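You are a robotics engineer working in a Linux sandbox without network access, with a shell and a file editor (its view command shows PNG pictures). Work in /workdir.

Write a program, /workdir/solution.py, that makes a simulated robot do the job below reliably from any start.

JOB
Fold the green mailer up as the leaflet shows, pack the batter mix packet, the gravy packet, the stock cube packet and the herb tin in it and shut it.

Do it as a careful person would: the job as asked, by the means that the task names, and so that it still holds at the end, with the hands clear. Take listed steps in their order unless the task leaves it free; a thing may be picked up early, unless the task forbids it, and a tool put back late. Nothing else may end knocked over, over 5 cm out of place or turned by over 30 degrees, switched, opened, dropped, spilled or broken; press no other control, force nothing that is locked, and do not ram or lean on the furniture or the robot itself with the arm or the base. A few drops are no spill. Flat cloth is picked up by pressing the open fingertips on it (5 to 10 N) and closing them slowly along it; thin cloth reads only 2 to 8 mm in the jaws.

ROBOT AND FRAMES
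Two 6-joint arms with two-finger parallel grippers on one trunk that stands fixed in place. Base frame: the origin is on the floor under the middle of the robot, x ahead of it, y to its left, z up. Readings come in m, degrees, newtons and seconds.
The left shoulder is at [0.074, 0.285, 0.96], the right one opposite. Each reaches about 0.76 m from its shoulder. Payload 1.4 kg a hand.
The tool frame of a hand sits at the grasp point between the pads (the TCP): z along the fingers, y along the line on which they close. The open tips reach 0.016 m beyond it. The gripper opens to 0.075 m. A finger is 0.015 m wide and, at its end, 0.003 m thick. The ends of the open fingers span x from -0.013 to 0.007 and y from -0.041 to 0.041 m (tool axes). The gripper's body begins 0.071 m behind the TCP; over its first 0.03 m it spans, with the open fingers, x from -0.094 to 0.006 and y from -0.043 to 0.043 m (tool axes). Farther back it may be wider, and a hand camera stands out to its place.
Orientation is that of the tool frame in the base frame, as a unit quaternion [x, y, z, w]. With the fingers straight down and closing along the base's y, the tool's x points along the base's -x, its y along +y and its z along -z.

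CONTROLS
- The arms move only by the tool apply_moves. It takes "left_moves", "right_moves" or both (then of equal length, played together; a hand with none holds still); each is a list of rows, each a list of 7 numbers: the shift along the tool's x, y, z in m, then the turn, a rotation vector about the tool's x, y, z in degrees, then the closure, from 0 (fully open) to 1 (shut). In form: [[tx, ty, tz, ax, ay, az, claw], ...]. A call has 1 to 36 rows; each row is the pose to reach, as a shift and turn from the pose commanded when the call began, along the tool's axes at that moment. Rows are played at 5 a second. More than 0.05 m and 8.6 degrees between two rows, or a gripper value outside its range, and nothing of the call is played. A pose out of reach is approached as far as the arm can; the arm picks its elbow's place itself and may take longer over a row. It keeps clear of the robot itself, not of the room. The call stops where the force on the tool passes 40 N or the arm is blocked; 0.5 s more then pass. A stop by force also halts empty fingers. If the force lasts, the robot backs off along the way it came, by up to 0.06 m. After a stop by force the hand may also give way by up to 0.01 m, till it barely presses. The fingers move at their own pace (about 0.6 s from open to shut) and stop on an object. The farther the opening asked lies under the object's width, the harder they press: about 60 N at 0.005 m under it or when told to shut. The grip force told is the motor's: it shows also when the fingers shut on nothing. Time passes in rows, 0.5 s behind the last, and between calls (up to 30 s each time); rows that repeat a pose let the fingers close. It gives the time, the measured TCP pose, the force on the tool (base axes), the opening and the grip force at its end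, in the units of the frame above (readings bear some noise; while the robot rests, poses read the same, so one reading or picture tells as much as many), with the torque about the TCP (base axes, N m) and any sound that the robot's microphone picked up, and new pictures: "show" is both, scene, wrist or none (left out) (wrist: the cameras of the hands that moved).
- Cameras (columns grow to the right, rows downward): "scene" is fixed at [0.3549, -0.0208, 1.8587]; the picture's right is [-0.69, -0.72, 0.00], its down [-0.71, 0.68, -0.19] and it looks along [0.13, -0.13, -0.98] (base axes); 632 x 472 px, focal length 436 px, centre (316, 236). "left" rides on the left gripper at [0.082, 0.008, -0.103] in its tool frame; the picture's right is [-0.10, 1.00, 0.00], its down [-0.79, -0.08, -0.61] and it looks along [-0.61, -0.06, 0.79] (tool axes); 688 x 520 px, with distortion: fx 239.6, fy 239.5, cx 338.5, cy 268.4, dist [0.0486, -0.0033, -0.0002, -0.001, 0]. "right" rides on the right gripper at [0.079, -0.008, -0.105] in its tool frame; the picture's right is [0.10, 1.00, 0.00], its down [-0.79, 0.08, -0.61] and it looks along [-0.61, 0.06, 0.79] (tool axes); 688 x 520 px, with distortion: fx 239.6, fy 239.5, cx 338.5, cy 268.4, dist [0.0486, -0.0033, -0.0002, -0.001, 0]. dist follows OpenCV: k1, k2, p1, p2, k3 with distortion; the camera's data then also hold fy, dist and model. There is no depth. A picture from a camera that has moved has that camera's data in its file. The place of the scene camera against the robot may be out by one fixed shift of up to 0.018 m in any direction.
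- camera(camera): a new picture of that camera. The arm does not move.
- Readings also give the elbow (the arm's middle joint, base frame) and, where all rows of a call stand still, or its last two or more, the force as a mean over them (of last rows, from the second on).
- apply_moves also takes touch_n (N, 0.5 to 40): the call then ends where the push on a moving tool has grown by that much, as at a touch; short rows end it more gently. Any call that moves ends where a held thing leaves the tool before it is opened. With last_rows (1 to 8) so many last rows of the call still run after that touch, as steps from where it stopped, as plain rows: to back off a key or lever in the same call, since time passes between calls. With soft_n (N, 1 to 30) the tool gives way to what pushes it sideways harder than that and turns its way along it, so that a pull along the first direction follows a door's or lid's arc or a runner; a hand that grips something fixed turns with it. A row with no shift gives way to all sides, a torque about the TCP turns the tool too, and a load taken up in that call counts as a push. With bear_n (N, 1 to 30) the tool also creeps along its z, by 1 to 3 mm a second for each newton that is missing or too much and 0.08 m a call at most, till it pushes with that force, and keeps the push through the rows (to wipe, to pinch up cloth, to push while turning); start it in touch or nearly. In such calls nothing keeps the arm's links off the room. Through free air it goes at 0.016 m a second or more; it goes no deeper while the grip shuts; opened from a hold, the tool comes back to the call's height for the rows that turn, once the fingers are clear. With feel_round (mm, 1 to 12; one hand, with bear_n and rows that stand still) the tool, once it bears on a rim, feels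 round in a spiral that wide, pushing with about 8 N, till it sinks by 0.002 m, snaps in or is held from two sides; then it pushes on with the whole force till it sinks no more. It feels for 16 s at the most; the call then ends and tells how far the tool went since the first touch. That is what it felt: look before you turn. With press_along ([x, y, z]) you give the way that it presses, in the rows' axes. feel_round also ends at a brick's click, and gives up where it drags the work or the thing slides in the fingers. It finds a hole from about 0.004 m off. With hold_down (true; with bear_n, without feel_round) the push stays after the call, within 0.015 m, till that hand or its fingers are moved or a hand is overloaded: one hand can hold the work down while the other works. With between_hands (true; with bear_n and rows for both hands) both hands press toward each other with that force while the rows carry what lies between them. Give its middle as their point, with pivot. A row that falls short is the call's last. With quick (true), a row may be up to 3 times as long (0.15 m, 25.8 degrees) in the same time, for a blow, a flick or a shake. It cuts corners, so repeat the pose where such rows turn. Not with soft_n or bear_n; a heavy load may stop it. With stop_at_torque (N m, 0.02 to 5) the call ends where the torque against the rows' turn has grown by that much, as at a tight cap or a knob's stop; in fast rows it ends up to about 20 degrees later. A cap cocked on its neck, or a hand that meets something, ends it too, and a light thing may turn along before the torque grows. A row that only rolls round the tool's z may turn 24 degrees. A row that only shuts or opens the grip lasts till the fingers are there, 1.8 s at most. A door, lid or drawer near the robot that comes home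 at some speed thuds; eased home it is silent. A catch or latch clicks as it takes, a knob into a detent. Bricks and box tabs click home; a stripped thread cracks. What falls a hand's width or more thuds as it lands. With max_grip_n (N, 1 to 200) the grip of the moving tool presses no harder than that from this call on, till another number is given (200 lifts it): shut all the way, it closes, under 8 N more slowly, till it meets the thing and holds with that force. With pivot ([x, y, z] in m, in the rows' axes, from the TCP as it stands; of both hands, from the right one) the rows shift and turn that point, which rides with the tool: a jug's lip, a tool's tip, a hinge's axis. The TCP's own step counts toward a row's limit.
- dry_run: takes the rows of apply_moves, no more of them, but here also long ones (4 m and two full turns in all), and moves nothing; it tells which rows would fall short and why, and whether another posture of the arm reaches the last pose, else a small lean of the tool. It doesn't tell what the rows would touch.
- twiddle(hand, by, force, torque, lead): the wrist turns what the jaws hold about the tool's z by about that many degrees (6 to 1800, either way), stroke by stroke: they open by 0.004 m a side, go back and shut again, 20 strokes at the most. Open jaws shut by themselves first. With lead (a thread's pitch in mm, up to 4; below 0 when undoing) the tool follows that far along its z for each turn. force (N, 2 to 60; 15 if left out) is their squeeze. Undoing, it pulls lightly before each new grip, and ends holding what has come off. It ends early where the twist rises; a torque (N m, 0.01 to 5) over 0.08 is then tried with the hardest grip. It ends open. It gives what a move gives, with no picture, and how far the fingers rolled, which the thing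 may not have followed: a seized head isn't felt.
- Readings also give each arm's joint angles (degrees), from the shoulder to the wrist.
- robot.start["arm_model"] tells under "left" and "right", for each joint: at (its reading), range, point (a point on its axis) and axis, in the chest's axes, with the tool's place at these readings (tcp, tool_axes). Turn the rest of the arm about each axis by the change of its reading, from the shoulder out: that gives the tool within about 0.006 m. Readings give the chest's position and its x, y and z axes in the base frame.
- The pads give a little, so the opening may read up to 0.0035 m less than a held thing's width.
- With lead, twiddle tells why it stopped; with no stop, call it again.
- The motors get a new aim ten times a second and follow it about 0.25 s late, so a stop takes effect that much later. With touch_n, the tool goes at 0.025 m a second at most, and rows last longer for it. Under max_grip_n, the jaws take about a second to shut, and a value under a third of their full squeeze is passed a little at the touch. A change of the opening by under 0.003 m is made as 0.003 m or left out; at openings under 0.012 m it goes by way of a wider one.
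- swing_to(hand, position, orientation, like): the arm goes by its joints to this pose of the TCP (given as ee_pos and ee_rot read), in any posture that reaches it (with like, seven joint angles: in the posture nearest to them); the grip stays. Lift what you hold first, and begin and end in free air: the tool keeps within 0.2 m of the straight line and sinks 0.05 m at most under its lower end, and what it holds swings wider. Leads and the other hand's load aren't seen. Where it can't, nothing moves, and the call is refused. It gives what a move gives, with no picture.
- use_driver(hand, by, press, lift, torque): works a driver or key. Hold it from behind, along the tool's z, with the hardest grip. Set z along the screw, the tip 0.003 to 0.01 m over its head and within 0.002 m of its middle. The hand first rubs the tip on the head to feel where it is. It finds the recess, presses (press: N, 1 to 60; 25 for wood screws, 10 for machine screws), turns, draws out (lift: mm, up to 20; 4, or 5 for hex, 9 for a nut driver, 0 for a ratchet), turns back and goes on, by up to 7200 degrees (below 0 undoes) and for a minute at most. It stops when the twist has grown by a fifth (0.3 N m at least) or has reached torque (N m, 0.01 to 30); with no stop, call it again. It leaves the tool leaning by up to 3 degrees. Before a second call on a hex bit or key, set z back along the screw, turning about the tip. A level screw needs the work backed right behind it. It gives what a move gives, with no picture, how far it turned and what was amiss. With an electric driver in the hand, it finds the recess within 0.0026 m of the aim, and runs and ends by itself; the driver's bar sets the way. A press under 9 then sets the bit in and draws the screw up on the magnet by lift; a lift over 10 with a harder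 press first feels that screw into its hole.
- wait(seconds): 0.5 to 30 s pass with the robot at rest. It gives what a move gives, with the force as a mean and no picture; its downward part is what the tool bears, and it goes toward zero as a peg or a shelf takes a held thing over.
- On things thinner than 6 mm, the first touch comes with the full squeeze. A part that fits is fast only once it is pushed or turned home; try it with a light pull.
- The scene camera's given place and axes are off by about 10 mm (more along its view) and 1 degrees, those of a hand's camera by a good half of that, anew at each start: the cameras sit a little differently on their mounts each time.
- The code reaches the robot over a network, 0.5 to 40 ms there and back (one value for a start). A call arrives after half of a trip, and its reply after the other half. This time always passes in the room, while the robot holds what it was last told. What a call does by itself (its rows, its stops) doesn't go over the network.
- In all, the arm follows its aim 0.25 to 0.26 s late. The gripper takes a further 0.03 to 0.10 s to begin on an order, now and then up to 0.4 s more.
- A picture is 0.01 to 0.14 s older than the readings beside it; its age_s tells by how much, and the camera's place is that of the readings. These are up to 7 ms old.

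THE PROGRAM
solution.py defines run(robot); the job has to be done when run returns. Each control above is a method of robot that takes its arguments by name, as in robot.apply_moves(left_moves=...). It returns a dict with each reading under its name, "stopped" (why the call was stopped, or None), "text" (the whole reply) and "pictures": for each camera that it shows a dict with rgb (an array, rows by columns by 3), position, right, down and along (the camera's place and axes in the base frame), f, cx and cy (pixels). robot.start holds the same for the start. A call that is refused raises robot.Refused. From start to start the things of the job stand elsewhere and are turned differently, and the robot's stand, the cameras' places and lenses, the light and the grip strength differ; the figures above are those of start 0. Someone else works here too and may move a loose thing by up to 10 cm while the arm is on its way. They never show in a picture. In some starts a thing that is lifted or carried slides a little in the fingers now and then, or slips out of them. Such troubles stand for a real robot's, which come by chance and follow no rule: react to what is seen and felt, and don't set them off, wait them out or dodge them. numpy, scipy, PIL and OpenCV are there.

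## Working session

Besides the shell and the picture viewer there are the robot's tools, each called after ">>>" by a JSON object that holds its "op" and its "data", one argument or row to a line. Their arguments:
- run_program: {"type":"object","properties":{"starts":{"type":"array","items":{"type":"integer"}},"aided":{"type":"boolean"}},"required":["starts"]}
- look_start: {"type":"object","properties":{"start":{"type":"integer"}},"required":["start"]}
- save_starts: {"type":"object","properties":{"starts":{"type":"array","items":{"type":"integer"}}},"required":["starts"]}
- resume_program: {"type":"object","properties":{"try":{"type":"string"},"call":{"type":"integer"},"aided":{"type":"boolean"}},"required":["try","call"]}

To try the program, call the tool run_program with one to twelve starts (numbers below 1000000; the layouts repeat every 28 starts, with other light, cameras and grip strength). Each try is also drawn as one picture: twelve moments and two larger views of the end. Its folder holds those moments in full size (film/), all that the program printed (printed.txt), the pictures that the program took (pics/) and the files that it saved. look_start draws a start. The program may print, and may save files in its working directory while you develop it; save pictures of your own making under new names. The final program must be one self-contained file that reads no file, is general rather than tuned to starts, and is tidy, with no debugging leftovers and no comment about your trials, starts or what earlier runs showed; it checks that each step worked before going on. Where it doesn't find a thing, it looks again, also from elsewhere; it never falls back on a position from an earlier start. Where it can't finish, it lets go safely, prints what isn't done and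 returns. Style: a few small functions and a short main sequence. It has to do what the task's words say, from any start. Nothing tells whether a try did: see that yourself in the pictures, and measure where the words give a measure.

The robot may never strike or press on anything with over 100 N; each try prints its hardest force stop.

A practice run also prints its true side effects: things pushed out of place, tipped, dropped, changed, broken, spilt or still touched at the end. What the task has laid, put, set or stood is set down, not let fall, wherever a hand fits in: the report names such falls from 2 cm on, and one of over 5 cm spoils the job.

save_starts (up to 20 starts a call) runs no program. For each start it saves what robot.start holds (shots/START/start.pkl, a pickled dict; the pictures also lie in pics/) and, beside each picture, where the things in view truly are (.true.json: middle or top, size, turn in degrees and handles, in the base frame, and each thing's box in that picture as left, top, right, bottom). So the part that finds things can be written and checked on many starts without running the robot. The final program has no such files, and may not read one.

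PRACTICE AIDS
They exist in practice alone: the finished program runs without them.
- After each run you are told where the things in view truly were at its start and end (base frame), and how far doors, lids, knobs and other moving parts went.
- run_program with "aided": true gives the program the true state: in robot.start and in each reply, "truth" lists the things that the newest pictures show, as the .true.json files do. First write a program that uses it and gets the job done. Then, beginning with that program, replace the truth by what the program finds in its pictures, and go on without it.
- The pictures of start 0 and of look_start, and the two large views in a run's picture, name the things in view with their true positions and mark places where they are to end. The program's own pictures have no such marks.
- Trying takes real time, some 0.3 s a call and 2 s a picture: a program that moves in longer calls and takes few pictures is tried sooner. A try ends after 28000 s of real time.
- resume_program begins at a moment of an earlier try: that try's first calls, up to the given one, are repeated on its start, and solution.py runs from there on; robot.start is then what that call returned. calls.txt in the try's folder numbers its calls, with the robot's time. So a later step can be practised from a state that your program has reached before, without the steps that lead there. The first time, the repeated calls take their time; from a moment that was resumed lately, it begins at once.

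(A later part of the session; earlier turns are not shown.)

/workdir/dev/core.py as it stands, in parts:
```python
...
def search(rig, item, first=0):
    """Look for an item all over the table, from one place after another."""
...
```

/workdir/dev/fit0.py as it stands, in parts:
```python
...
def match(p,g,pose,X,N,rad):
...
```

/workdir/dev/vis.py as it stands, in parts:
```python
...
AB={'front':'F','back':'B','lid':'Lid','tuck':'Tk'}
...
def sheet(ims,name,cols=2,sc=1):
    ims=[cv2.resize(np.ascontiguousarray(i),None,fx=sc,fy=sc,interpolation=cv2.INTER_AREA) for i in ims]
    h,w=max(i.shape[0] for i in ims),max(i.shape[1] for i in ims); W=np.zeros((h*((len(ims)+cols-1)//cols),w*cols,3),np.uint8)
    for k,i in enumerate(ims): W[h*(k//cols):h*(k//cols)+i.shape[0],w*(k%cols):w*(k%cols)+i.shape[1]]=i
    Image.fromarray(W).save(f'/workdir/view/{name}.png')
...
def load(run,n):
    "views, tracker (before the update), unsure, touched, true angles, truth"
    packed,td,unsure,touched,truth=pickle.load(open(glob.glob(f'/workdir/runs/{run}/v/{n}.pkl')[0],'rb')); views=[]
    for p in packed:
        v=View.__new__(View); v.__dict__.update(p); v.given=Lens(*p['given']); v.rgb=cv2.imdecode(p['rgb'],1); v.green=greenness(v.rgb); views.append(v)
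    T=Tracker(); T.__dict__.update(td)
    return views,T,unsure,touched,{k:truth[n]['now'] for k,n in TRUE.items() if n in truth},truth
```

```bash
cd /workdir; cat src/f_pack.py src/g_main.py; cat dev/wrap.py; cat dev/mk.sh dev/seg.sh dev/brief.sh
```

```text
# ---------------------------------------------------------------- finding the things to pack

Item = namedtuple('Item', 'name size pinkness warmth slot')
ITEMS = (
    Item('batter mix packet', (85, 48, 22), (-9, -0.12), (0.14, 9), (-39, -22)),
    Item('gravy packet', (75, 42, 21), (0.1, 0.38), (0.04, 9), (43, 33)),
    Item('stock cube packet', (70, 34, 19), (0.33, 9), (0.1, 9), (-45, 35)),
    Item('herb tin', (58, 40, 20), (-0.02, 9), (-9, -0.33), (51, -24)),
)
CELL = 1.5


def likeness(view, lens, item, plane, reach):
    """A map of a plane: 1 where the picture has the item's colour, and -1 where it hasn't."""
    cells = np.dstack(np.meshgrid(*(np.arange(-half, half + 0.1, CELL) for half in reach)))
    pixels = np.float32(view.pixels(lens, plane.place + cells @ plane.rot.T[:2]))
    unlettered = cv2.morphologyEx(cv2.remap(view.rgb, pixels, None, cv2.INTER_LINEAR), cv2.MORPH_OPEN,
                                  cv2.getStructuringElement(cv2.MORPH_ELLIPSE, (7, 7)))
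    red, green, blue = cv2.split(np.log(unlettered + np.float32(15 + 0.23 * np.percentile(unlettered, 85))))
    margins = [np.minimum(tint - low, high - tint) for tint, (low, high) in
               ((red - 2 * green + blue, item.pinkness), (red - blue, item.warmth))]
    return np.clip(np.minimum(*margins) / 0.04, -1, 1)


def stencil(item, yaw, eye):
    """Plus on the item's top and minus round it, leaving out where the eye sees its sides and their mirror image."""
    top = vec((1, 1), (-1, 1), (-1, -1), (1, -1)) * item.size[:2] / 2 @ rz(-yaw)[:2, :2]
    mirrored = top + np.clip((eye[:2] - top) * 2 * item.size[2] / (eye[2] + 2 * item.size[2]), -45, 45)
    on_top, outline = np.zeros((2, 141, 141), np.float32)
    for picture, corners in ((on_top, top), (outline, np.r_[top, mirrored])):
        cv2.fillConvexPoly(picture, cv2.convexHull(np.int32((corners / CELL + 70) * 16)), 1, shift=4)
    ring = cv2.dilate(outline, np.ones((11, 11))) - outline
    return (on_top / on_top.sum() - ring / ring.sum()) / 2


def find(rig, view, item, plane, reach):
    """The place and turn of the item's top, if the picture shows it within reach of a level plane's middle."""
    lens = rig.lens(view)
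    for reach, yaws in ((reach, range(-90, 90, 10)), ((24, 24), range(-14, 15))):
        evidence, fits = likeness(view, lens, item, plane, vec(*reach) + 70 * CELL), []
        for yaw in yaws:
            weights = stencil(item, yaw, (lens.eye - plane.place) @ plane.rot)
            _, score, _, cell = cv2.minMaxLoc(cv2.matchTemplate(evidence, weights, cv2.TM_CCORR))
            fits.append((score, yaw, cell))
        score, yaw, cell = max(fits)
        plane = Aim(plane.place + plane.rot[:, :2] @ (vec(*cell) * CELL - reach), plane.rot @ rz(yaw))
    return plane if score > 0.55 else None


LOOKOUTS = (((400, -130, 170), (60, 20, 15)), ((420, -280, 190), (0, 0, 0)), ((520, -200, 190), (20, 10, 35)),
            ((330, 0, 190), (50, 50, 15)), ((330, -420, 190), (-30, -30, 0)))


def search(rig, item, first=0):
    """Look for an item all over the table, from one place after another."""
    for place, leaning in LOOKOUTS[first:] + LOOKOUTS[:first]:
        rig.right.travel(rig.local(Aim(vec(*place), lean(*leaning), FULL_GAP)))
        for camera in ('right', 'scene'):
            top = find(rig, rig.view(camera), item, rig.local(Aim(vec(500, -60, 24), np.eye(3))), (300, 480))
            if top:
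                return top
    raise Unfinished(f"the {item.name} isn't to be seen")


# ---------------------------------------------------------------- packing

EASY_REACH = 535


def astride_item(arm, place, rolls, crosswise, gap):
    """The jaws at a place, as near upright as the arm's reach and the room allow; None if it is out of reach."""
    def cost(option):
        tilt, cross, aim = option
        by_mailer = (arm.crowding([aim]) - arm.crowding([aim], False)) * (gap > 0)
        return abs(tilt - 12) + 3 * abs(cross) + (by_mailer + arm.crowding([shifted(aim, 60 * UP)], False)) / 10

    def in_reach(option):
        return all(joint_room(arm.plain_joints(shifted(option[2], height * UP))) > 4 for height in (0, 60))

    options = [(tilt, cross, Aim(place, turn(heading(roll) * cross) @ lean(roll, roll, tilt), gap))
               for roll in rolls for cross in crosswise for tilt in range(-12, 37, 4)]
    return min(filter(in_reach, options), key=cost, default=[None])[-1]


def hooking(arm, item, top):
    """The shut fingers laid over an item's far edge."""
    yaw, (_, bearing) = atan(top.rot[1, 0], top.rot[0, 0]), arm.from_shoulder(top.place)
    quarters = round((bearing - yaw) / 90)
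    away = np.clip(yaw + 90 * quarters, bearing - 15, bearing + 15)
    return Aim(top.place + heading(away) * (item.size[quarters % 2] / 2 + 11) - 5 * UP, lean(away + 85, away, 55), 0)


def taking(arm, item, top):
    """The open jaws astride an item or, if it is too far off for that, the shut ones behind it."""
    yaw = atan(top.rot[1, 0], top.rot[0, 0])
    return (astride_item(arm, vec(*top.place[:2], 4), (yaw, yaw + 180), range(-8, 9, 4), item.size[1] + 17)
            or hooking(arm, item, top))


def close_in(rig, item, top):
    """Go over an item till the hand's camera shows it right below. Gives the aim that takes it."""
    for _ in range(4):
        aim = taking(rig.right, item, top)
        rig.right.travel(shifted(aim, 25 * UP - 40 * aim.rot[:, 2]))
        last, top = top, find(rig, rig.view('right'), item, top, (150, 150))
        if not top:
            break
        if np.linalg.norm(top.place - last.place) < 10 and abs(turn_between(last.rot, top.rot)[2]) < 8:
            return Aim(aim.place + top.place - last.place, top.rot @ last.rot.T @ aim.rot, aim.gap)
    raise Stopped(f"the {item.name} isn't where it was seen")


def lower(arm, aim):
    """Go down along the fingers till they touch, or what they hold does. Gives their height."""
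    arm.move(shifted(aim, 10 * UP - 28 * aim.rot[:, 2]), step=15, track=2, hold=3)
    arm.move(aim, Aim(force=-UP), step=6, track=2, most=1)
    return arm.felt_place()[2]


def draw_nearer(arm, aim):
    way = min(arm.from_shoulder(aim.place)[0] - EASY_REACH, 90) * unit(aim.rot[:, 2] * [-1, -1, 0])
    lower(arm, aim)
    arm.move(Aim(force=-2.5 * UP), Aim(aim.place + way), step=8, track=3, most=2)
    arm.withdraw()


def lead_with_item(arm, item, top_height):
    """See how far off its middle the jaws hold an item, and lead that middle from now on."""
    held = arm.aim_at(arm.reading())
    plane = Aim(vec(*held.place[:2], top_height), rz(atan(held.rot[1, 0], held.rot[0, 0])))
    top = find(arm.rig, arm.rig.view(arm.hand), item, plane, (18, 3)) or plane
    arm.point = FINGERTIP + np.clip((top.place - plane.place) @ plane.rot[:, 0], -18, 18) * plane.rot[:, 0] @ held.rot


def pick_up(arm, item, aim):
    """Take an item by its sides. If the jaws stay too wide, they hold the tray's rim too, and go again above that."""
    height = lower(arm, aim)
    if height > 19:
        raise Stopped(f"the fingers don't get down beside the {item.name}")
    arm.move(Aim(vec(*aim.place[:2], height + 2), force=NO_FORCE), keep=True)
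    arm.grip(0, 12)
    if arm.opening() > item.size[1] + 2:
        arm.grip(aim.gap, rows=3)
        arm.move(Aim(vec(*aim.place[:2], min(height + 11, 19))), track=2, hold=3)
        arm.grip(0)
    if not item.size[2] - 5 < arm.opening() < item.size[1] + 3:
        raise Stopped(f'the jaws missed the {item.name}')
    arm.rig.taken.add(item.name)
    lead_with_item(arm, item, height + item.size[2])
    arm.move(shifted(arm.aim(), 55 * UP), step=15)


def set_down(arm, aim):
    lower(arm, aim)
    arm.withdraw(arm.opening() + 10, -100 * aim.rot[:, 2])


def set_in(arm, item):
    """Carry an item to its slot and set it down, the hand leaning away from the lid."""
    slot = vec(*item.slot, CARD + 1)
    aim = astride_item(arm, slot, [180], [-14 * (slot[1] > 0)], 0) or Aim(slot, lean(180, 150, 30), 0)
    for go, goal in ((arm.travel, Aim(vec(190, -10, 110), aim.rot, 0)), (arm.approach, shifted(aim, 10 * UP - 100 * aim.rot[:, 2])),
                     (lambda aim: set_down(arm, aim), aim)):
        if arm.opening() < 10:
            raise Stopped(f'the {item.name} slipped out')
        go(goal)


def packing_spot(rig, aim):
    """The place nearest the right arm at which the mailer leaves that arm room for an aim."""
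    middles, radii = map(np.concatenate, zip(*(arm_balls('right', rig.right.plain_joints(shifted(aim, rise * UP)), aim.gap)
                                               for rise in (0, 60))))
    return max((vec(rig.spot[0], y, TABLE) for y in range(65, 210, 20)),
               key=lambda spot: min(32, *Shape(rig.tracker.angles(), spot, SQUARE_ON).distance(middles) - radii))


def pack_item(rig, item, effort):
    arm = rig.right
    for _ in range(4):
        top = search(rig, item, effort)
        spot = packing_spot(rig, taking(arm, item, top))
        if not lies_at(rig, spot):
            bring_to(rig, spot)
            top = search(rig, item, effort)
        aim = close_in(rig, item, top)
        if aim.gap:
            break
        draw_nearer(arm, aim)
    else:
        raise Stopped(f'the {item.name} is out of reach')
    pick_up(arm, item, aim)
    try:
        set_in(arm, item)
    except Stopped:
        if arm.gap == 0 and arm.opening() > 10:
            arm.travel(Aim(aim.place + 60 * UP, aim.rot, 0))
            set_down(arm, aim._replace(gap=0))
        raise


def is_packed(rig, item):
    if item.name not in rig.taken:
        return False
    rig.right.travel(Aim(vec(10, -10, 115), lean(180, 175, 14), FULL_GAP))
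    view = rig.view('right')
    inside = likeness(view, rig.lens(view), item, Aim(24 * UP, np.eye(3)), (96, 63))
    return np.sum(inside > 0) * CELL ** 2 > 0.35 * item.size[0] * item.size[1]


def pack(rig):
    """Pack first what is easy to reach."""
    def remoteness(item):
        aim = taking(rig.right, item, search(rig, item))
        return 0 if aim.gap else rig.right.from_shoulder(aim.place)[0]

    for item in sorted(ITEMS, key=remoteness):
        until(rig, lambda: is_packed(rig, item), pack_item, item)
    rig.right.stand_back()


# ---------------------------------------------------------------- the job

STEPS = (
    ('find the mailer', survey),
    ('lay it within reach', lambda rig: until(rig, lambda: lies_at(rig, rig.spot), slide_blank)),
    ('fold the front wall', lambda rig: until(rig, lambda: rig.angle('front') > 84, raise_front)),
    ('fold the back wall', lambda rig: until(rig, lambda: rig.angle('back') > 82, raise_back)),
    ('fold the ears in', lambda rig: fold_on_both_sides(rig, 'back ear', 'front ear')),
    ('fold the side walls', fold_side_walls),
    ('pack the packets and the tin', pack),
    ("fold the lid's wings", lambda rig: fold_on_both_sides(rig, 'wing')),
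    ('fold the tuck flap and shut the lid', shut_lid),
)


def run(robot):
    rig = Rig(robot)
    for number, (_, step) in enumerate(STEPS):
        try:
            step(rig)
        except (Unfinished, Stopped, robot.Refused) as trouble:
            print(f'Gave up ({trouble}). Not done:', '; '.join(name for name, _ in STEPS[number:]))
            let_go(rig)
            return
    print('The mailer is folded, packed and shut.')
"""appended to the core for development runs: logging, saved views, checkpoints"""
import sys,os,pickle,traceback,time
sys.path.insert(0,'/workdir/dev')
from col import gap as _armgap
_TRUE={'front':'front wall','back':'back wall','lid':'lid','tuck':'tuck flap'}; _AB={'front':'F','back':'B','lid':'Lid','tuck':'Tk'}
for _h in SIDE:
    for _n,_a,_t in(('front ear','Fe','front ear'),('back ear','Be','back ear'),('wing','W','lid wing'),('outer','O','outer wall'),('top','T','wall top'),('inner','I','inner wall')):
        _TRUE[f'{_h} {_n}']=f'{_h} {_t}'; _AB[f'{_h} {_n}']=_h[0].upper()+_a
class _D: n=0; truth={}; shown={}; now={}; m=None; dep=0; t0=time.time(); where={}
def _log(*a):
    with open('log.txt','a') as f: print(*a,file=f)
def _f(v): return ' '.join(str(int(round(x))) for x in v)
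def _tag():
    fr=sys._getframe(2); names=[]
    while fr:
        n=fr.f_code.co_name
        if not n.startswith(('_','<')) and n not in('move','until','run','grip'): names.append(n)
        if n=='run': break
        fr=fr.f_back
    return '<'.join(names[:2] if names and names[0] in('withdraw','press_on','travel','approach') else names[:1])
class _Robot:
    def __init__(s,r): s.r=r; s.start=r.start; s.Refused=r.Refused; s.see(r.start)
    def see(s,r):
        _D.now={t['name'].replace('green mailer ',''):t for t in r.get('truth',[])}; _D.truth.update(_D.now)
    def __getattr__(s,k):
        def call(**kw):
            r=getattr(s.r,k)(**kw); _D.n+=1; s.see(r)
            for a,b in r.items():
                if 'out of reach' in a or 'leant' in a or a=='heard' or (a=='stopped' and b): _log(f'   !#{_D.n}',a[:40],str(b)[:110])
            if r.get('stopped') and 'blocked' in r['stopped']: open('blocked.txt','a').write(r['text']+'\n')
            if 'left_ee_pos' in r:
                g=_armgap(read_joints(r,'left'),read_joints(r,'right'),1-r['left_finger_gap']/.075,1-r['right_finger_gap']/.075)
                if g<.008: _log(f'   !#{_D.n} GAP',round(g*1000))
            return r
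        return call
def _changes():
    t=''; m=_D.now.get('green mailer')
    if m:
        v=vec(m['centre'][0]*1000,m['centre'][1]*1000,m['yaw'])
        if _D.m is None: _D.m=v
        d=v-_D.m
        if abs(d).max()>1.9 or m['tilt']>2: t+=f" M+({_f(rz(-v[2])@vec(d[0],d[1],0)+d[2]*UP)} t{m['tilt']})"; _D.m=v
    for k,n in _TRUE.items():
        if n in _D.now and abs(_D.now[n]['now']-_D.shown.get(k,0))>1.9: _D.shown[k]=_D.now[n]['now']; t+=f" {_AB[k]}={_D.shown[k]:.0f}"
    for n,x in _D.now.items():
        if 'packet' in n or 'tin' in n or 'tray' in n:
            v=vec(*(1000*vec(*x['centre'])-TABLE*UP),x.get('yaw',0),x.get('tilt',0))
            if abs(v-_D.where.setdefault(n,v)).max()>3: _D.where[n]=v; t+=f' {n[:5]}({_f(v)})'
    return t
def _state(arm):
    a,b=arm.aim(),arm.aim_at(arm.reading())
    return f"{arm.hand[0]}({_f(b.place)}) e({_f(b.place-a.place)}) F({_f(vec(*arm.rig.reply[arm.hand+'_contact_force'])@arm.rig.axes())}) g{arm.opening():.0f}"
_move,_grip,_update,_until,_near,_play=Rig.move,Arm.grip,Tracker.update,until,nearest_joints,Rig.play
def _m(s,paths,**k):
    _D.miss=0; _D.tag=_tag()
    try: _move(s,paths,**k)
    finally:
        c=_changes()
        if c or _D.miss or not _D.tag.startswith(('travel','withdraw')) or any(np.linalg.norm(a.felt_place()-a.aim().place)>14 for a in paths):
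            _log(f'#{_D.n} {_D.tag}',' '.join(_state(a) for a in paths)+c,f'IK!{_D.miss:.0f}' if _D.miss else '')
def _p(s,orders,grip=None):
    _play(s,orders,grip)
    if any(v in getattr(_D,'tag','') for v in VERBOSE): _log(f'     #{_D.n}',' '.join(_state(a) for a in s.arms.values() if a in orders[0] or a.is_pressing())+_changes())
def _g(s,*a,**k):
    _D.tag=''; _grip(s,*a,**k)
    if not _tag().startswith('withdraw'): _log(f'#{_D.n} grip',_state(s)+_changes())
def _nj(hand,place,rot,point,errors):
    q=_near(hand,place,rot,point,errors); e=np.linalg.norm(turn_between(posture(hand,q+errors(q)).rot,rot))
    if e>1: _D.miss=max(getattr(_D,'miss',0),e)
    return q
def _u(T,views,unsure,touched):
    os.makedirs('v',exist_ok=True); t0=time.process_time()
    pack=lambda v:{**{k:(tuple(x) if k=='given' else x) for k,x in v.__dict__.items() if k not in('green','rgb')},'rgb':cv2.imencode('.png',v.rgb)[1]}
    pickle.dump(([pack(v) for v in views],{k:x for k,x in T.__dict__.items()},list(unsure),touched,_D.truth),open(f'v/{_D.n}.pkl','wb'))
    res=[]; st=Tracker.settle
    def spy(*a): res.append(st(*a)); return res[-1]
    tip=lambda v:(lambda P:rz(-T.frame()[1])@(P.tcp+P.rot@FINGERTIP-T.frame()[0]))(posture(v.camera,v.joints[v.camera]+T.joint_errors(v.camera,v.joints[v.camera])))
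    a=tip(views[-1]) if views[-1].camera!='scene' else 0
    Tracker.settle=spy
    try: ok=_update(T,views,unsure,touched)
    finally: Tracker.settle=st
    t=f"#{_D.n} LOOK {''.join(v.camera[0] for v in views)} {' '.join(f'{x:.2f}' for x in res)}"
    if len(views)==1 and views[0].camera!='scene': t+=f' d({_f(tip(views[0])-a)})'
    else: t+=f" at({_f(T['place'])})"
    m=_D.truth.get('green mailer')
    if m: t+=f" err({_f(T['place']-vec(m['centre'][0]*1000,m['centre'][1]*1000,m['yaw']))})"
    for k,n in _TRUE.items():
        tr=_D.truth.get(n,{}).get('now')
        if k in unsure or (tr is not None and abs(T[k][0]-tr)>7 and len(views)>1 and _AB[k][1:] not in('T','I')): t+=f" {_AB[k]}~{T[k][0]:.0f}"+(f"/{tr:.0f}" if tr is not None else '')
    _log(t+_changes()); return ok
def _save(rig,name):
    os.makedirs('st',exist_ok=True)
    arms={h:{k:(tuple(x) if k in('told','post') else x) for k,x in a.__dict__.items() if k!='rig'} for h,a in rig.arms.items()}
    own={k:x for k,x in rig.__dict__.items() if k not in('robot','arms','left','right','tracker')}; own['reply']={k:x for k,x in rig.reply.items() if k!='pictures'}
    pickle.dump((own,arms,rig.tracker.__dict__,_D.step,_D.n,_D.truth),open(f'st/{_D.n}.pkl','wb'))
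    _log(f'== #{_D.n} {name} t={rig.reply["clock"]:.0f} real={time.time()-_D.t0:.0f}')
class _Halt(BaseException): pass
def until(rig,done,action,*args):
    def _act(*a):
        name=' '.join([action.__name__]+[x if isinstance(x,str) else x.hand if isinstance(x,Arm) else x.name[:5] for x in args if isinstance(x,(str,Arm,Item))]+[str(a[-1])])
        _save(rig,name)
        if STOP and re.search(STOP,name): raise _Halt
        action(*a)
    _act.__name__=action.__name__; _until(rig,done,_act,*args)
Rig.move,Arm.grip,Tracker.update,nearest_joints,Rig.play=_m,_g,_u,_nj,_p
def _load(rig,path):
    own,arms,T,first,_D.n,_D.truth=pickle.load(open(path,'rb')); rig.__dict__.update(own); rig.tracker.__dict__.update(T)
    for h,a in arms.items(): rig.arms[h].__dict__.update(a); rig.arms[h].told=Aim(*a['told']); rig.arms[h].post=Aim(*rig.arms[h].post)
    _D.shown={k:_D.truth[n]['now'] for k,n in _TRUE.items() if n in _D.truth}; return first
def run(robot):
    rig=Rig(_Robot(robot)); first=_load(rig,RESUME) if RESUME else 0
    try:
        for _D.step in range(first,len(STEPS)):
            if _D.step in SKIP: continue
            if _D.step>first: _save(rig,'STEP '+STEPS[_D.step][0])
            STEPS[_D.step][1](rig)
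        _save(rig,'END')
    except _Halt: pass
    except Exception as e: _log('EXC',repr(e),[(x.name,x.lineno) for x in traceback.extract_tb(e.__traceback__) if not x.name.startswith(('_','until'))][-4:])
    print(open('log.txt').read().strip().split('\n')[-1][:200])
_like=likeness
def likeness(view,lens,item,plane,reach):
    e=_like(view,lens,item,plane,reach)
    if reach[0]==96:
        x,m=_D.truth.get(item.name),_D.truth.get('green mailer'); t=f'PACK #{_D.n} {item.name[:5]} share {np.sum(e>0)*CELL**2/item.size[0]/item.size[1]:.2f}'
        if x and m: t+=f" off({_f((rz(-m['yaw'])@(vec(*x['centre'])-m['centre'])*1000-vec(*item.slot,item.size[2]/2+1.5)))} y{(x['yaw']-m['yaw']+90)%180-90:.0f} t{x['tilt']})"
        os.makedirs('f',exist_ok=True); cv2.imwrite(f'f/{_D.n}_in.png',view.rgb[...,::-1]); _log(t)
    return e
_find=find
def find(rig,view,item,plane,reach):
    sc=[]; mm=cv2.minMaxLoc
    def spy(a): r=mm(a); sc.append(r[1]); return r
    cv2.minMaxLoc=spy
    try: top=_find(rig,view,item,plane,reach)
    finally: cv2.minMaxLoc=mm
    t=f'#{_D.n} FIND {view.camera[0]} {item.name[:5]} {max(sc[-29:]):.2f}'; x=_D.truth.get(item.name)
    if top:
        yaw=atan(top.rot[1,0],top.rot[0,0]); t+=f' at({_f(top.place[:2])} {yaw:.0f})'
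        if x: t+=f" err({_f(rig.to_base(top.place)[:2]-1000*vec(*x['centre'][:2]))} {(yaw+rig.tracker.frame()[1]-x['yaw']+90)%180-90:.0f})"
    m=_D.truth.get('green mailer')
    os.makedirs('f',exist_ok=True); cv2.imwrite(f'f/{_D.n}_{item.name[:4]}.png',view.rgb[...,::-1])
    _log(t); return top
RESUME=STOP=None; VERBOSE=(); SKIP=()
def mark(*names):
    "checkpoints before these functions"
    for n in names:
        def _w(*a,_f0=globals()[n],_n=n):
            _save(a[0] if isinstance(a[0],Rig) else a[0].rig,'before '+_n)
            if STOP and re.search(STOP,'before '+_n): raise _Halt
            return _f0(*a)
        globals()[n]=_w
def snap(rig,name,cams=('scene','left','right')):
    "pictures for the developer alone"
    t={}
    for c in cams:
        im=rig.robot.camera(camera=c)['pictures'][c]['rgb']; t.update(_D.now); cv2.imwrite(f'snap_{name}_{c}.png',(im if c=='scene' else im[::-1,::-1])[...,::-1])
    _log('SNAP',name,' '.join(f"{_AB[k]}={t[n]['now']}" for k,n in _TRUE.items() if n in t))
def peek(rig,*names):
    "true angles for the developer alone"
    t={}
    for c in('scene','left','right'):
        if all(_TRUE[k] in t for k in names): break
        rig.robot.camera(camera=c); t.update(_D.now)
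    _log('      PEEK',' '.join(f"{_AB[k]}={t[_TRUE[k]]['now']}" for k in names if _TRUE[k] in t))
# usage: bash dev/mk.sh ["python lines"]  -> development solution.py
cd /workdir; cat src/[a-z]_*.py > dev/core.py; cat dev/core.py dev/wrap.py > solution.py; echo "$1" >> solution.py
# usage: seg.sh RUN_startS FROM TO [exclude regex]
awk -v a=$2 -v b=$3 '{if(match($0,/#[0-9]+/)){n=substr($0,RSTART+1,RLENGTH-1)+0}} n>=a&&n<=b' /workdir/runs/$1/log.txt | grep -vE "${4:-^$}" | sed -E 's/ real=[0-9]+//; s/ err\([^)]*\)//; s/ \(the readings.*//; s/; the commanded.*//' | if [ -z "$ITEMS" ]; then sed -E 's/ (batte|gravy|stock|herb )\([^)]*\)//g'; else cat; fi | cut -c1-170
# usage: brief.sh RUN -> one line of checkpoints for each start, and the warnings
for d in /workdir/runs/$1_start*; do echo "--- $(basename $d)"; grep -E "^==|^EXC|   !#" $d/log.txt | grep -v STEP | sed -E 's/ t=[0-9]+ real=[0-9]+//; s/^== //; s/ 0$//; s/^ +//; s/out of reach, approached as fa?r?/OOR/; s/ right/ R/; s/ left/ L/' | cut -c1-${2:-70} | tr '\n' '|'; echo; done
```

```bash
cd /workdir; bash dev/brief.sh 122 40 | cut -c1-900; for s in 68 72; do echo == $s; grep -n "raise_back" runs/122_start$s/log.txt | head -0; done
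```

```text
--- 122_start59
#15 slide_blank|#38 raise_front|#38 lift_front_edge|!#54 GAP 6|#59 lift_front_edge 1|#96 raise_back|#96 lift_lid|#96 pinch_up_wing|#187 fold_flaps R|#232 fold_flaps L|#279 fold_side R|#279 crease_side R|#306 set_back R|!#341 heard click, click|#359 carry_mailer|#379 fold_side L|#379 flatten_wing L|#396 crease_side L|!#444 heard click, click|#467 pack_item batte|#508 pack_item gravy|#510 carry_mailer|!#552 stopped stopped in row 13 (right h|#560 pack_item gravy 1|#562 carry_mailer|#593 pack_item gravy 2|#605 pack_item gravy 3|
--- 122_start63
#15 slide_blank|#45 slide_blank 1|#70 slide_blank 2|#91 raise_front|#91 lift_front_edge|#136 raise_back|#136 lift_lid|#136 pinch_up_wing|#152 pinch_up_wing 1|#243 fold_flaps R|#288 fold_flaps L|#335 fold_side R|#335 crease_side R|#362 set_back R|!#396 heard click, click|#414 fold_side L|#414 flatten_wing L|#431 crease_side L|!#475 heard click, click|#501 pack_item gravy|#503 carry_mailer|#566 pack_item stock|#606 pack_item herb |#608 carry_mailer|!#643 stopped stopped in row 5 (right ha|#651 pack_item herb  1|#689 pack_item batte|#709 carry_mailer|#773 carry_mailer|#797 fold_flaps R|#829 fold_flaps L|#860 swing_lid_shut|#860 crease_tuck|!#916 stopped stopped in row 8 (left han|#929 END|
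--- 122_start65
#15 slide_blank|#40 raise_front|#40 lift_front_edge|#85 raise_back|#85 lift_lid|#85 pinch_up_wing|#176 carry_mailer|#196 fold_flaps R|#240 fold_flaps L|#284 fold_side R|#284 crease_side R|#311 set_back R|#322 set_back R 1|!#356 heard click, click|#374 fold_side L|#374 flatten_wing L|#391 crease_side L|!#439 heard click, click|#463 pack_item batte|#466 carry_mailer|#532 pack_item gravy|#571 pack_item stock|#609 pack_item herb |#648 carry_mailer|#671 fold_flaps R|#702 fold_flaps L|#733 swing_lid_shut|#733 crease_tuck|#801 swing_lid_shut 1|#832 swing_lid_shut 2|#863 swing_lid_shut 3|
--- 122_start66
#15 slide_blank|#36 raise_front|#36 lift_front_edge|#81 raise_back|#81 lift_lid|#81 pinch_up_wing|#172 fold_flaps R|#222 fold_flaps R 1|#251 fold_flaps R 2|#280 fold_flaps R 3|
--- 122_start68
#15 slide_blank|#41 slide_blank 1|#62 raise_front|#62 lift_front_edge|#107 raise_back|#107 lift_lid|#107 pinch_up_wing|#123 pinch_up_wing 1|#215 fold_flaps R|#260 fold_flaps L|#304 fold_side R|#304 crease_side R|#331 set_back R|#343 set_back R 1|#354 set_back R 2|#365 set_back R 3|
--- 122_start72
#15 slide_blank|#44 raise_front|#44 lift_front_edge|#65 lift_front_edge 1|!#86 GAP 7|!#87 GAP 6|#102 raise_back|#102 carry_mailer|#122 lift_lid|#122 pinch_up_wing|!#167 stopped stopped in row 3 (left han|#177 raise_back 1|#235 carry_mailer|#255 fold_flaps R|#299 fold_flaps L|#343 fold_side R|#343 crease_side R|#370 set_back R|#381 set_back R 1|#392 set_back R 2|#404 set_back R 3|
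--- 122_start74
#15 slide_blank|#36 raise_front|#36 lift_front_edge|#57 lift_front_edge 1|#94 raise_back|#94 lift_lid|#94 pinch_up_wing|!#140 stopped stopped in row 3 (left han|#150 raise_back 1|#208 fold_flaps R|#252 fold_flaps L|#299 fold_side R|#299 crease_side R|#326 crease_side R 1|#347 set_back R|#358 set_back R 1|#369 set_back R 2|#380 set_back R 3|
--- 122_start76
#15 slide_blank|#36 raise_front|#36 lift_front_edge|#81 raise_back|#81 lift_lid|#81 pinch_up_wing|#172 carry_mailer|#192 fold_flaps R|#236 fold_flaps L|#283 fold_side R|#283 crease_side R|#310 set_back R|#355 fold_side R 1|!#363 heard click, click|#376 fold_side L|#376 flatten_wing L|#393 crease_side L|!#443 heard click, click|#472 pack_item batte|#474 carry_mailer|#542 pack_item gravy|#581 pack_item stock|#623 pack_item herb |!#640 stopped stopped in row 5 (right ha|#648 pack_item herb  1|#692 carry_mailer|#718 fold_flaps R|#750 fold_flaps L|#781 swing_lid_shut|#781 crease_tuck|#849 END|
== 68
== 72
```

```bash
cd /workdir; bash dev/seg.sh 122_start72 150 330 'GAP|press_on|touch_down|travel'
```

```text
#152 lift_lid l(-161 175 3) e(-1 0 -1) F(1 -3 2) g75 
#155 lift_lid l(-110 212 2) e(-2 0 -2) F(0 -3 1) g75 LW=28 
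#159 lift_lid l(-106 125 141) e(-1 -1 5) F(-5 4 -2) g75 B=63 Lid=9 LW=34 
#161 lift_lid l(-187 183 48) e(-2 1 -4) F(1 -2 0) g75 B=28 Lid=0 LW=22 
#164 LOOK sl 0.90 at(384 178 -90) B~28/28
#166 LOOK l 0.89 d(-1 -2 -1)
   !#167 stopped stopped in row 3 (left hand): the force on the tool passed its limit at 56 N
#167 raise_back l(-159 169 3) e(0 0 0) F(2 -1 0) g0 
#172 withdraw<let_go r(60 -42 83) e(-2 -1 -5) F(-2 1 1) g72 M+(-2 -11 -3 t0) 
#177 LOOK slr 0.86 at(373 180 -93)
== #177 raise_back 1 t=274
#179 LOOK r 0.87 d(-1 -4 -2)
#187 LOOK l 0.91 d(-2 -2 0)
#191 raise_back l(-80 187 19) e(-2 2 -2) F(-4 2 -2) g0 B=22 Lid=-2 LW=59 
#201 swing l(-76 54 138) e(2 15 15) F(-1 10 5) g0 M+(1 2 -1 t0) B=93 Lid=12 LW=28 
#202 swing l(-80 160 94) e(-2 -1 -4) F(-2 2 0) g0 B=59 Lid=2 
#204 withdraw<raise_back r(39 -9 74) e(-2 2 -4) F(-1 -1 0) g46 M+(3 -5 2 t0) B=56 
#206 LOOK r 0.85 d(-6 2 0)
#218 swing l(-79 -4 79) e(-1 2 1) F(-1 2 1) g0 M+(0 -3 0 t0) Lid=5 
#226 raise_back l(-26 20 35) e(9 2 8) F(0 1 15) g0 F=81 B=148 Lid=2 LBe=-25 RBe=-25 
#228 raise_back l(-187 102 134) e(3 -2 -4) F(0 0 -1) g0 LBe=-15 LW=26 RBe=-15 
#235 LOOK slr 0.87 at(364 177 -92) B~88/150 LBe~-13/-15 RBe~-17/-15
== #235 STEP fold the ears in t=347
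== #235 carry_mailer 0 t=347
#238 LOOK l 0.74 d(0 1 1)
#241 grip_front l(-40 -72 41) e(0 1 0) F(-1 1 0) g38 B=88 
#242 grip l(-40 -72 41) e(0 1 0) F(0 -1 1) g2
#243 grip_front l(-41 -66 42) e(-1 1 0) F(0 -1 3) g2 M+(2 2 0 t0) F=88 
#247 carry_mailer l(-41 -49 44) e(1 -2 0) F(1 -1 1) g2 M+(-2 15 2 t1) B=85 
#255 LOOK slr 0.80 at(383 177 -91)
== #255 fold_flaps right 0 t=377
#257 LOOK l 0.71 d(-1 0 -1)
#259 grip_front l(-80 -67 41) e(0 2 -1) F(0 0 1) g38 
#260 grip l(-79 -67 40) e(1 1 -2) F(-1 1 4) g2 M+(0 3 -1 t0) F=86
#261 grip_front l(-81 -68 39) e(-1 0 -2) F(2 -1 8) g2 F=88 
#263 LOOK r 0.91 d(-4 2 0)
#265 fold_flap r(149 113 16) e(4 -7 -8) F(1 -4 0) g0 
#273 fold_flap r(73 43 20) e(4 0 -5) F(3 -2 1) g0 B=75 RBe=145 
#275 fold_flap r(124 26 15) e(11 1 -13) F(-1 1 0) g0 RBe=83 
#276 fold_flap r(142 10 92) e(0 3 -3) F(-1 1 1) g0 
#278 LOOK r 0.87 d(4 5 0)
#280 fold_flap r(154 -127 20) e(9 -5 -5) F(1 -1 0) g0 
#288 fold_flap r(68 -42 27) e(-1 1 0) F(3 -2 0) g0 RFe=157 
#290 fold_flap r(122 -31 17) e(8 -6 -10) F(-3 1 0) g0 RFe=92 
#291 fold_flap r(144 -26 91) e(3 -2 -9) F(1 0 0) g0 
#299 LOOK slr 0.79 at(384 176 -92) RFe~94/91 RBe~86/83
== #299 fold_flaps left 0 t=439
#301 LOOK r 0.95 d(1 1 -1)
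#303 grip_front r(75 -71 39) e(1 -2 -2) F(0 1 1) g38 RFe=90 
#304 grip r(74 -70 40) e(0 -2 -2) F(0 0 1) g2
#305 grip_front r(77 -68 37) e(3 -1 -5) F(2 -1 12) g2 
#307 LOOK l 0.95 d(-2 -3 1)
#309 fold_flap l(-144 117 22) e(2 -5 -2) F(-1 0 1) g0 
#317 fold_flap l(-71 53 34) e(-3 5 6) F(0 -3 0) g0 M+(-1 -2 0 t0) B=73 LBe=157 
#319 fold_flap l(-118 33 32) e(-4 3 -2) F(0 -1 1) g0 LBe=90 
#320 fold_flap l(-136 3 99) e(-2 0 -2) F(0 0 -1) g0 
#322 LOOK l 0.92 d(-4 6 0)
#324 fold_flap l(-147 -121 25) e(-2 -1 0) F(0 -1 1) g0 
```

```bash
cd /workdir; for d in runs/11[5-9]_start* runs/12*_start*; do python3 - $d <<'E'
import sys,re
d=sys.argv[1]
try: L=open(d+'/log.txt').read().split('\n')
except: sys.exit()
out=[]
for i,l in enumerate(L):
    if re.match(r'#\d+ raise_back l',l) and re.search(r' B=1[45]\d',l):
        rest=[]
        for m in L[i+1:]:
            if 'fold_flap ' in m: break
            rest+=re.findall(r' B[=~](\d+)',m)
        after=[]
        st=False
        for m in L[i+1:]:
            if 'STEP fold the side' in m: st=True
            if st:
                after+=re.findall(r' B=(\d+)',m)
                if 'roll_side' in m: break
        print(d[5:],re.sub(r' g0| [LR]Be=\S+','',l[l.index('l('):]),'rest',rest,'side',after[:8])
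E
done
```

```text
115_start0 l(-29 14 33) e(6 -4 6) F(-1 2 17) B=150 Lid=2  rest ['91', '92', '89'] side ['92']
115_start13 l(-27 13 36) e(8 -6 7) F(-1 2 19) B=147 Lid=-10  rest ['87', '88', '88'] side []
115_start20 l(-39 14 32) e(-4 -4 4) F(-10 3 28) B=154 Lid=-9  rest ['91', '92', '92', '93'] side []
115_start7 l(-38 13 32) e(-3 -5 4) F(-8 3 23) F=85 B=150  rest ['90', '91', '89'] side ['92']
119_start12 l(-23 18 36) e(12 -1 7) F(1 0 17) M+(0 -2 0 t0) B=148 Lid=2  rest ['88', '88', '86'] side ['44', '63']
119_start13 l(-44 18 36) e(-9 -2 7) F(-10 0 19) M+(1 -2 1 t0) B=149 Lid=2  rest ['89', '89', '87'] side ['87']
119_start3 l(-42 18 34) e(-7 -1 5) F(-8 1 20) B=148  rest ['88', '87'] side ['88']
119_start7 l(-44 19 35) e(-9 -1 6) F(-10 0 18) B=147  rest ['88'] side ['88']
122_start59 l(-42 19 35) e(-7 0 6) F(-9 1 21) B=148  rest ['88'] side ['89']
122_start63 l(-43 18 36) e(-8 -1 6) F(-9 0 21) B=148 Lid=2  rest ['90', '90'] side ['89']
122_start65 l(-37 18 36) e(-2 -2 7) F(-6 -1 19) B=148  rest ['88', '88', '85'] side ['82', '89']
122_start66 l(-45 17 37) e(-10 -2 8) F(-11 -1 23) B=150 Lid=2  rest ['92'] side []
122_start68 l(-41 16 34) e(-6 -3 5) F(-8 0 18) g1 B=147  rest ['88'] side ['80', '78']
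122_start72 l(-26 20 35) e(9 2 8) F(0 1 15) F=81 B=148 Lid=2  rest ['88', '88', '85'] side ['77', '79']
122_start74 l(-41 20 33) e(-6 1 5) F(-5 1 18) B=149 Lid=1  rest ['89'] side ['82']
122_start76 l(-40 19 35) e(-5 0 6) F(-9 1 20) B=149 Lid=2  rest ['89', '90', '88'] side ['88']
```

```bash
cd /workdir; bash dev/seg.sh 122_start72 330 420 'GAP|press_on|touch_down|travel'; echo; bash dev/seg.sh 122_start65 284 345 'GAP|press_on|touch_down|travel'
```

```text
#332 fold_flap l(-67 -37 27) e(1 5 1) F(-1 2 0) g0 LFe=156 
#334 fold_flap l(-112 -28 26) e(1 -4 0) F(1 -1 0) g0 LFe=95 
#335 fold_flap l(-123 -21 105) e(0 2 0) F(1 -1 -1) g0 LFe=90 
#338 withdraw<fold_flaps r(68 -63 114) e(-3 3 -3) F(0 0 -1) g30 RFe=79 
#343 LOOK slr 0.79 at(383 174 -92) LFe~88/90 LBe~90/90 RFe~88/79
== #343 STEP fold the side walls t=495
== #343 fold_side right 0 t=495
== #343 crease_side right 0 t=495
#345 LOOK l 0.78 d(-2 -1 0)
#347 grip_front l(-46 -70 41) e(-1 -1 0) F(0 0 0) g38 
#348 grip l(-46 -69 42) e(-1 0 0) F(0 0 0) g2 M+(2 4 -1 t0) F=85
#349 grip_front l(-48 -68 41) e(-3 -1 -1) F(-2 1 14) g2 F=88 
#351 LOOK r 0.92 d(2 3 1)
#353 crease_side r(264 -36 8) e(3 -1 -3) F(0 0 1) g0 
#356 tip_up l(-42 -56 86) e(0 -3 1) F(0 0 0) g2 M+(2 -3 0 t20) 
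#358 crease_side r(227 -38 4) e(5 -3 -4) F(3 -2 1) g0 M+(-3 -1 0 t19) 
#359 crease_side r(225 -39 21) e(6 -4 -3) F(1 0 -3) g0 l(-45 -82 41) e(-3 -8 -1) F(0 1 14) g2 M+(0 -5 0 t0) RO=11 RT=6 RI=5 
#366 crease_side r(133 -9 107) e(-1 1 0) F(2 -2 -1) g30 RFe=89 RBe=86 RO=79 RT=14 
#367 crease_side r(253 -28 124) e(3 2 -6) F(0 0 -1) g0 RO=39 RT=8 RI=1 
#370 LOOK sr 0.74 at(378 176 -92) RO~38/39
== #370 set_back right 0 t=538
#372 LOOK r 0.91 d(-1 -1 1)
#373 set_back r(136 112 88) e(6 -8 -14) F(1 -2 0) g0 
#377 set_back r(136 81 105) e(6 -1 -7) F(2 2 -1) g0 M+(-1 2 1 t3) F=92 
#378 set_back r(204 98 124) e(4 4 -8) F(0 2 0) g0 F=89 B=77 
#381 LOOK sr 0.71 at(379 177 -91) B~76/77
== #381 set_back right 1 t=551
#383 LOOK r 0.92 d(-1 -1 1)
#384 set_back r(136 106 90) e(7 -8 -14) F(2 -2 0) g0 
#388 set_back r(136 77 106) e(6 -1 -7) F(1 2 -2) g0 M+(-1 1 0 t3) F=92 
#389 set_back r(203 96 121) e(3 3 -11) F(0 2 0) g0 F=89 
#392 LOOK sr 0.72 at(380 177 -91) B~76/77
== #392 set_back right 2 t=564
#394 LOOK r 0.92 d(-1 0 1)
#395 set_back r(137 106 90) e(7 -9 -15) F(1 -3 0) g0 
#400 set_back r(136 73 106) e(7 -1 -8) F(2 2 -2) g0 M+(-1 0 1 t3) F=92 
#401 set_back r(205 96 121) e(5 3 -11) F(-1 3 0) g0 F=89 B=79 
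#404 LOOK sr 0.70 at(381 178 -91) B~79/79
== #404 set_back right 3 t=578

#284 LOOK slr 0.83 at(382 179 -90) LFe~88/89 LBe~89/89
== #284 STEP fold the side walls t=401
== #284 fold_side right 0 t=401
== #284 crease_side right 0 t=401
#286 LOOK l 0.82 d(-1 2 -1)
#288 grip_front l(-44 -68 40) e(1 -1 -1) F(0 1 1) g38 
#289 grip l(-43 -67 40) e(2 1 -1) F(-1 1 1) g2
#290 grip_front l(-45 -67 40) e(0 0 -2) F(-2 -2 16) g2 
#292 LOOK r 0.95 d(0 -2 0)
#294 crease_side r(264 -38 6) e(2 -3 -5) F(1 -2 2) g0 
#297 tip_up l(-45 -50 86) e(0 -1 3) F(0 -1 1) g2 M+(-1 1 1 t21) 
#299 crease_side r(225 -33 8) e(3 2 0) F(3 -1 1) g0 M+(-3 1 0 t20) 
#300 crease_side r(220 -31 25) e(0 4 0) F(0 0 -3) g0 l(-48 -74 40) e(-3 -5 -2) F(-1 0 12) g2 M+(0 -7 1 t0) F=90 RO=12 RT=7 RI=6 
#307 crease_side r(134 -8 108) e(0 2 1) F(3 -2 0) g30 RO=80 
#308 crease_side r(250 -27 126) e(0 3 -4) F(0 0 -1) g0 RO=39 RT=1 RI=1 
#311 LOOK sr 0.77 at(375 183 -89) RO~43/39
== #311 set_back right 0 t=441
#313 LOOK r 0.98 d(-2 0 1)
#314 set_back r(133 117 98) e(3 -3 -4) F(2 -4 0) g0 
#318 set_back r(136 81 107) e(6 -1 -6) F(3 1 -2) g0 F=92 
#319 set_back r(202 101 131) e(2 8 -1) F(0 3 0) g0 M+(-2 2 1 t0) F=90 B=82 
#322 LOOK sr 0.78 at(377 184 -88) B~83/82
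== #322 set_back right 1 t=454
#324 LOOK r 0.96 d(-2 0 0)
#325 set_back r(133 99 105) e(3 -4 -5) F(2 -2 0) g0 
#329 set_back r(130 79 114) e(0 2 2) F(0 2 -1) g0 RW=2 
#330 set_back r(202 98 126) e(2 4 -6) F(-1 2 0) g0 B=89 
#333 LOOK sr 0.75 at(377 183 -88) B~90/89
#335 LOOK r 0.87 d(0 -1 0)
#336 roll_side r(255 -36 53) e(3 -1 -1) F(0 -1 1) g0 
#345 roll_side r(134 -14 104) e(1 -4 -4) F(2 -1 -1) g30 RBe=89 RO=84 RT=3 
```

```bash
cd /workdir; cat dev/vis.py; cat dev/st.py; cat dev/ed.py; ls runs/122_start72 runs/122_start72/v | head -80 | tr '\n' ' '
```

```text
import sys,pickle,json,time,glob,os; sys.path.insert(0,'/workdir/dev')
from core import *
from PIL import Image
np.set_printoptions(precision=2,suppress=True,linewidth=220)
TRUE={'front':'front wall','back':'back wall','lid':'lid','tuck':'tuck flap'}
for h in SIDE: TRUE.update({f'{h} front ear':f'{h} front ear',f'{h} back ear':f'{h} back ear',f'{h} wing':f'{h} lid wing',f'{h} outer':f'{h} outer wall',f'{h} top':f'{h} wall top',f'{h} inner':f'{h} inner wall'})
AB={'front':'F','back':'B','lid':'Lid','tuck':'Tk'}
for h in SIDE: AB.update({f'{h} {n}':h[0].upper()+a for n,a in(('front ear','Fe'),('back ear','Be'),('wing','W'),('outer','O'),('top','T'),('inner','I'))})
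def overlay(T,v):
    im=np.ascontiguousarray(v.rgb.copy()); lens=T.lens(v)[0]; E=v.edges(lens,T.shape(),T.balls(v)); st,S=v.edge_strength(lens,E,2)
    for u,o,s in zip(v.pixels(lens,E.points),E.open,S.max(axis=1,initial=0)):
        cv2.circle(im,(int(u[0]*16),int(u[1]*16)),18,((255,255,0) if o else (0,255,255)) if s>.035 else (255,0,255),-1,cv2.LINE_AA,4)
    return im if v.camera=='scene' else im[::-1,::-1]
def sheet(ims,name,cols=2,sc=1):
    ims=[cv2.resize(np.ascontiguousarray(i),None,fx=sc,fy=sc,interpolation=cv2.INTER_AREA) for i in ims]
    h,w=max(i.shape[0] for i in ims),max(i.shape[1] for i in ims); W=np.zeros((h*((len(ims)+cols-1)//cols),w*cols,3),np.uint8)
    for k,i in enumerate(ims): W[h*(k//cols):h*(k//cols)+i.shape[0],w*(k%cols):w*(k%cols)+i.shape[1]]=i
    Image.fromarray(W).save(f'/workdir/view/{name}.png')
def tip_in_box(T,h,q):
    P=posture(h,q+T.joint_errors(h,q)); o,yaw=T.frame(); return rz(-yaw)@(P.tcp+P.rot@FINGERTIP-o)
def load(run,n):
    "views, tracker (before the update), unsure, touched, true angles, truth"
    packed,td,unsure,touched,truth=pickle.load(open(glob.glob(f'/workdir/runs/{run}/v/{n}.pkl')[0],'rb')); views=[]
    for p in packed:
        v=View.__new__(View); v.__dict__.update(p); v.given=Lens(*p['given']); v.rgb=cv2.imdecode(p['rgb'],1); v.green=greenness(v.rgb); views.append(v)
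    T=Tracker(); T.__dict__.update(td)
    return views,T,unsure,touched,{k:truth[n]['now'] for k,n in TRUE.items() if n in truth},truth
"""load a checkpoint offline: from st import *; rig=at('101_start9',427)"""
import sys,os,pickle,importlib.util,numpy as np
sp=importlib.util.spec_from_file_location('sol','/workdir/solution.py'); S=importlib.util.module_from_spec(sp); sp.loader.exec_module(S)
np.set_printoptions(precision=1,suppress=True,linewidth=150)
def at(run,n):
    p=f'/workdir/runs/{run}/st/{n}.pkl'
    class R: start=pickle.load(open(p,'rb'))[0]['reply']
    rig=S.Rig(R); S._load(rig,p); return rig
"""tiny edit helper: from ed import *; R('e_fold','old','new')"""
import glob
def path(k): return glob.glob(f'/workdir/src/{k}*.py')[0] if '/' not in k else k
def R(k,*pairs):
    p=path(k); s=open(p).read()
    for a,b in zip(pairs[::2],pairs[1::2]):
        if s.count(a)!=1: print('!! count',s.count(a),repr(a[:70]))
        s=s.replace(a,b)
    open(p,'w').write(s)
def D(k,start,end,new):
    "replace from start up to (not including) end"
    p=path(k); s=open(p).read(); a=s.index(start); b=s.index(end,a+1) if end else len(s); open(p,'w').write(s[:a]+new+s[b:])
runs/122_start72: calls.txt film film.png log.txt pics printed.txt solution.py st v  runs/122_start72/v: 10.pkl 102.pkl 105.pkl 122.pkl 124.pkl 138.pkl 140.pkl 148.pkl 15.pkl 164.pkl 166.pkl 177.pkl 179.pkl 187.pkl 20.pkl 206.pkl 235.pkl 238.pkl 255.pkl 257.pkl 263.pkl 278.pkl 299.pkl 301.pkl 307.pkl 322.pkl 343.pkl 345.pkl 351.pkl 370.pkl 372.pkl 381.pkl 383.pkl 392.pkl 394.pkl 404.pkl 44.pkl 46.pkl 5.pkl 54.pkl 65.pkl 67.pkl 78.pkl 80.pkl 
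```

```bash
cd /workdir/dev; python3 - <<'E'
from vis import *
ims=[]
for n in (381,383):
    views,T,unsure,touched,true,truth=load('122_start72',n)
    print(n,{AB[k]:v for k,v in true.items()})
    ims+=[v.rgb if v.camera=='scene' else v.rgb[::-1,::-1] for v in views]
views,T,unsure,touched,true,truth=load('122_start65',322); print({AB[k]:v for k,v in true.items()}); ims.append(views[1].rgb[::-1,::-1])
sheet(ims,'a',2,1)
E
```

```text
381 {'F': 89.1, 'B': 76.8, 'Lid': 0.4, 'Tk': 0.1, 'LFe': 89.7, 'LBe': 90.2, 'LW': 26.2, 'LO': 0.5, 'LT': -0.0, 'LI': -0.0, 'RFe': 88.8, 'RBe': 83.2, 'RW': -0.3, 'RO': 38.3, 'RT': 8.1, 'RI': 1.4}
383 {'F': 89.1, 'B': 76.8, 'Lid': 0.4, 'Tk': 0.1, 'LFe': 89.7, 'LBe': 90.2, 'LW': 26.2, 'LO': 0.5, 'LT': -0.0, 'LI': -0.0, 'RFe': 88.8, 'RBe': 83.2, 'RW': -0.3, 'RO': 38.3, 'RT': 8.1, 'RI': 1.4}
{'F': 89.8, 'B': 82.5, 'Lid': 0.6, 'Tk': 0.0, 'LFe': 88.6, 'LBe': 89.0, 'LW': 25.1, 'LO': 0.6, 'LT': 0.0, 'LI': 0.0, 'RFe': 89.3, 'RBe': 85.7, 'RW': 0.1, 'RO': 39.1, 'RT': 1.3, 'RI': 1.3}
```

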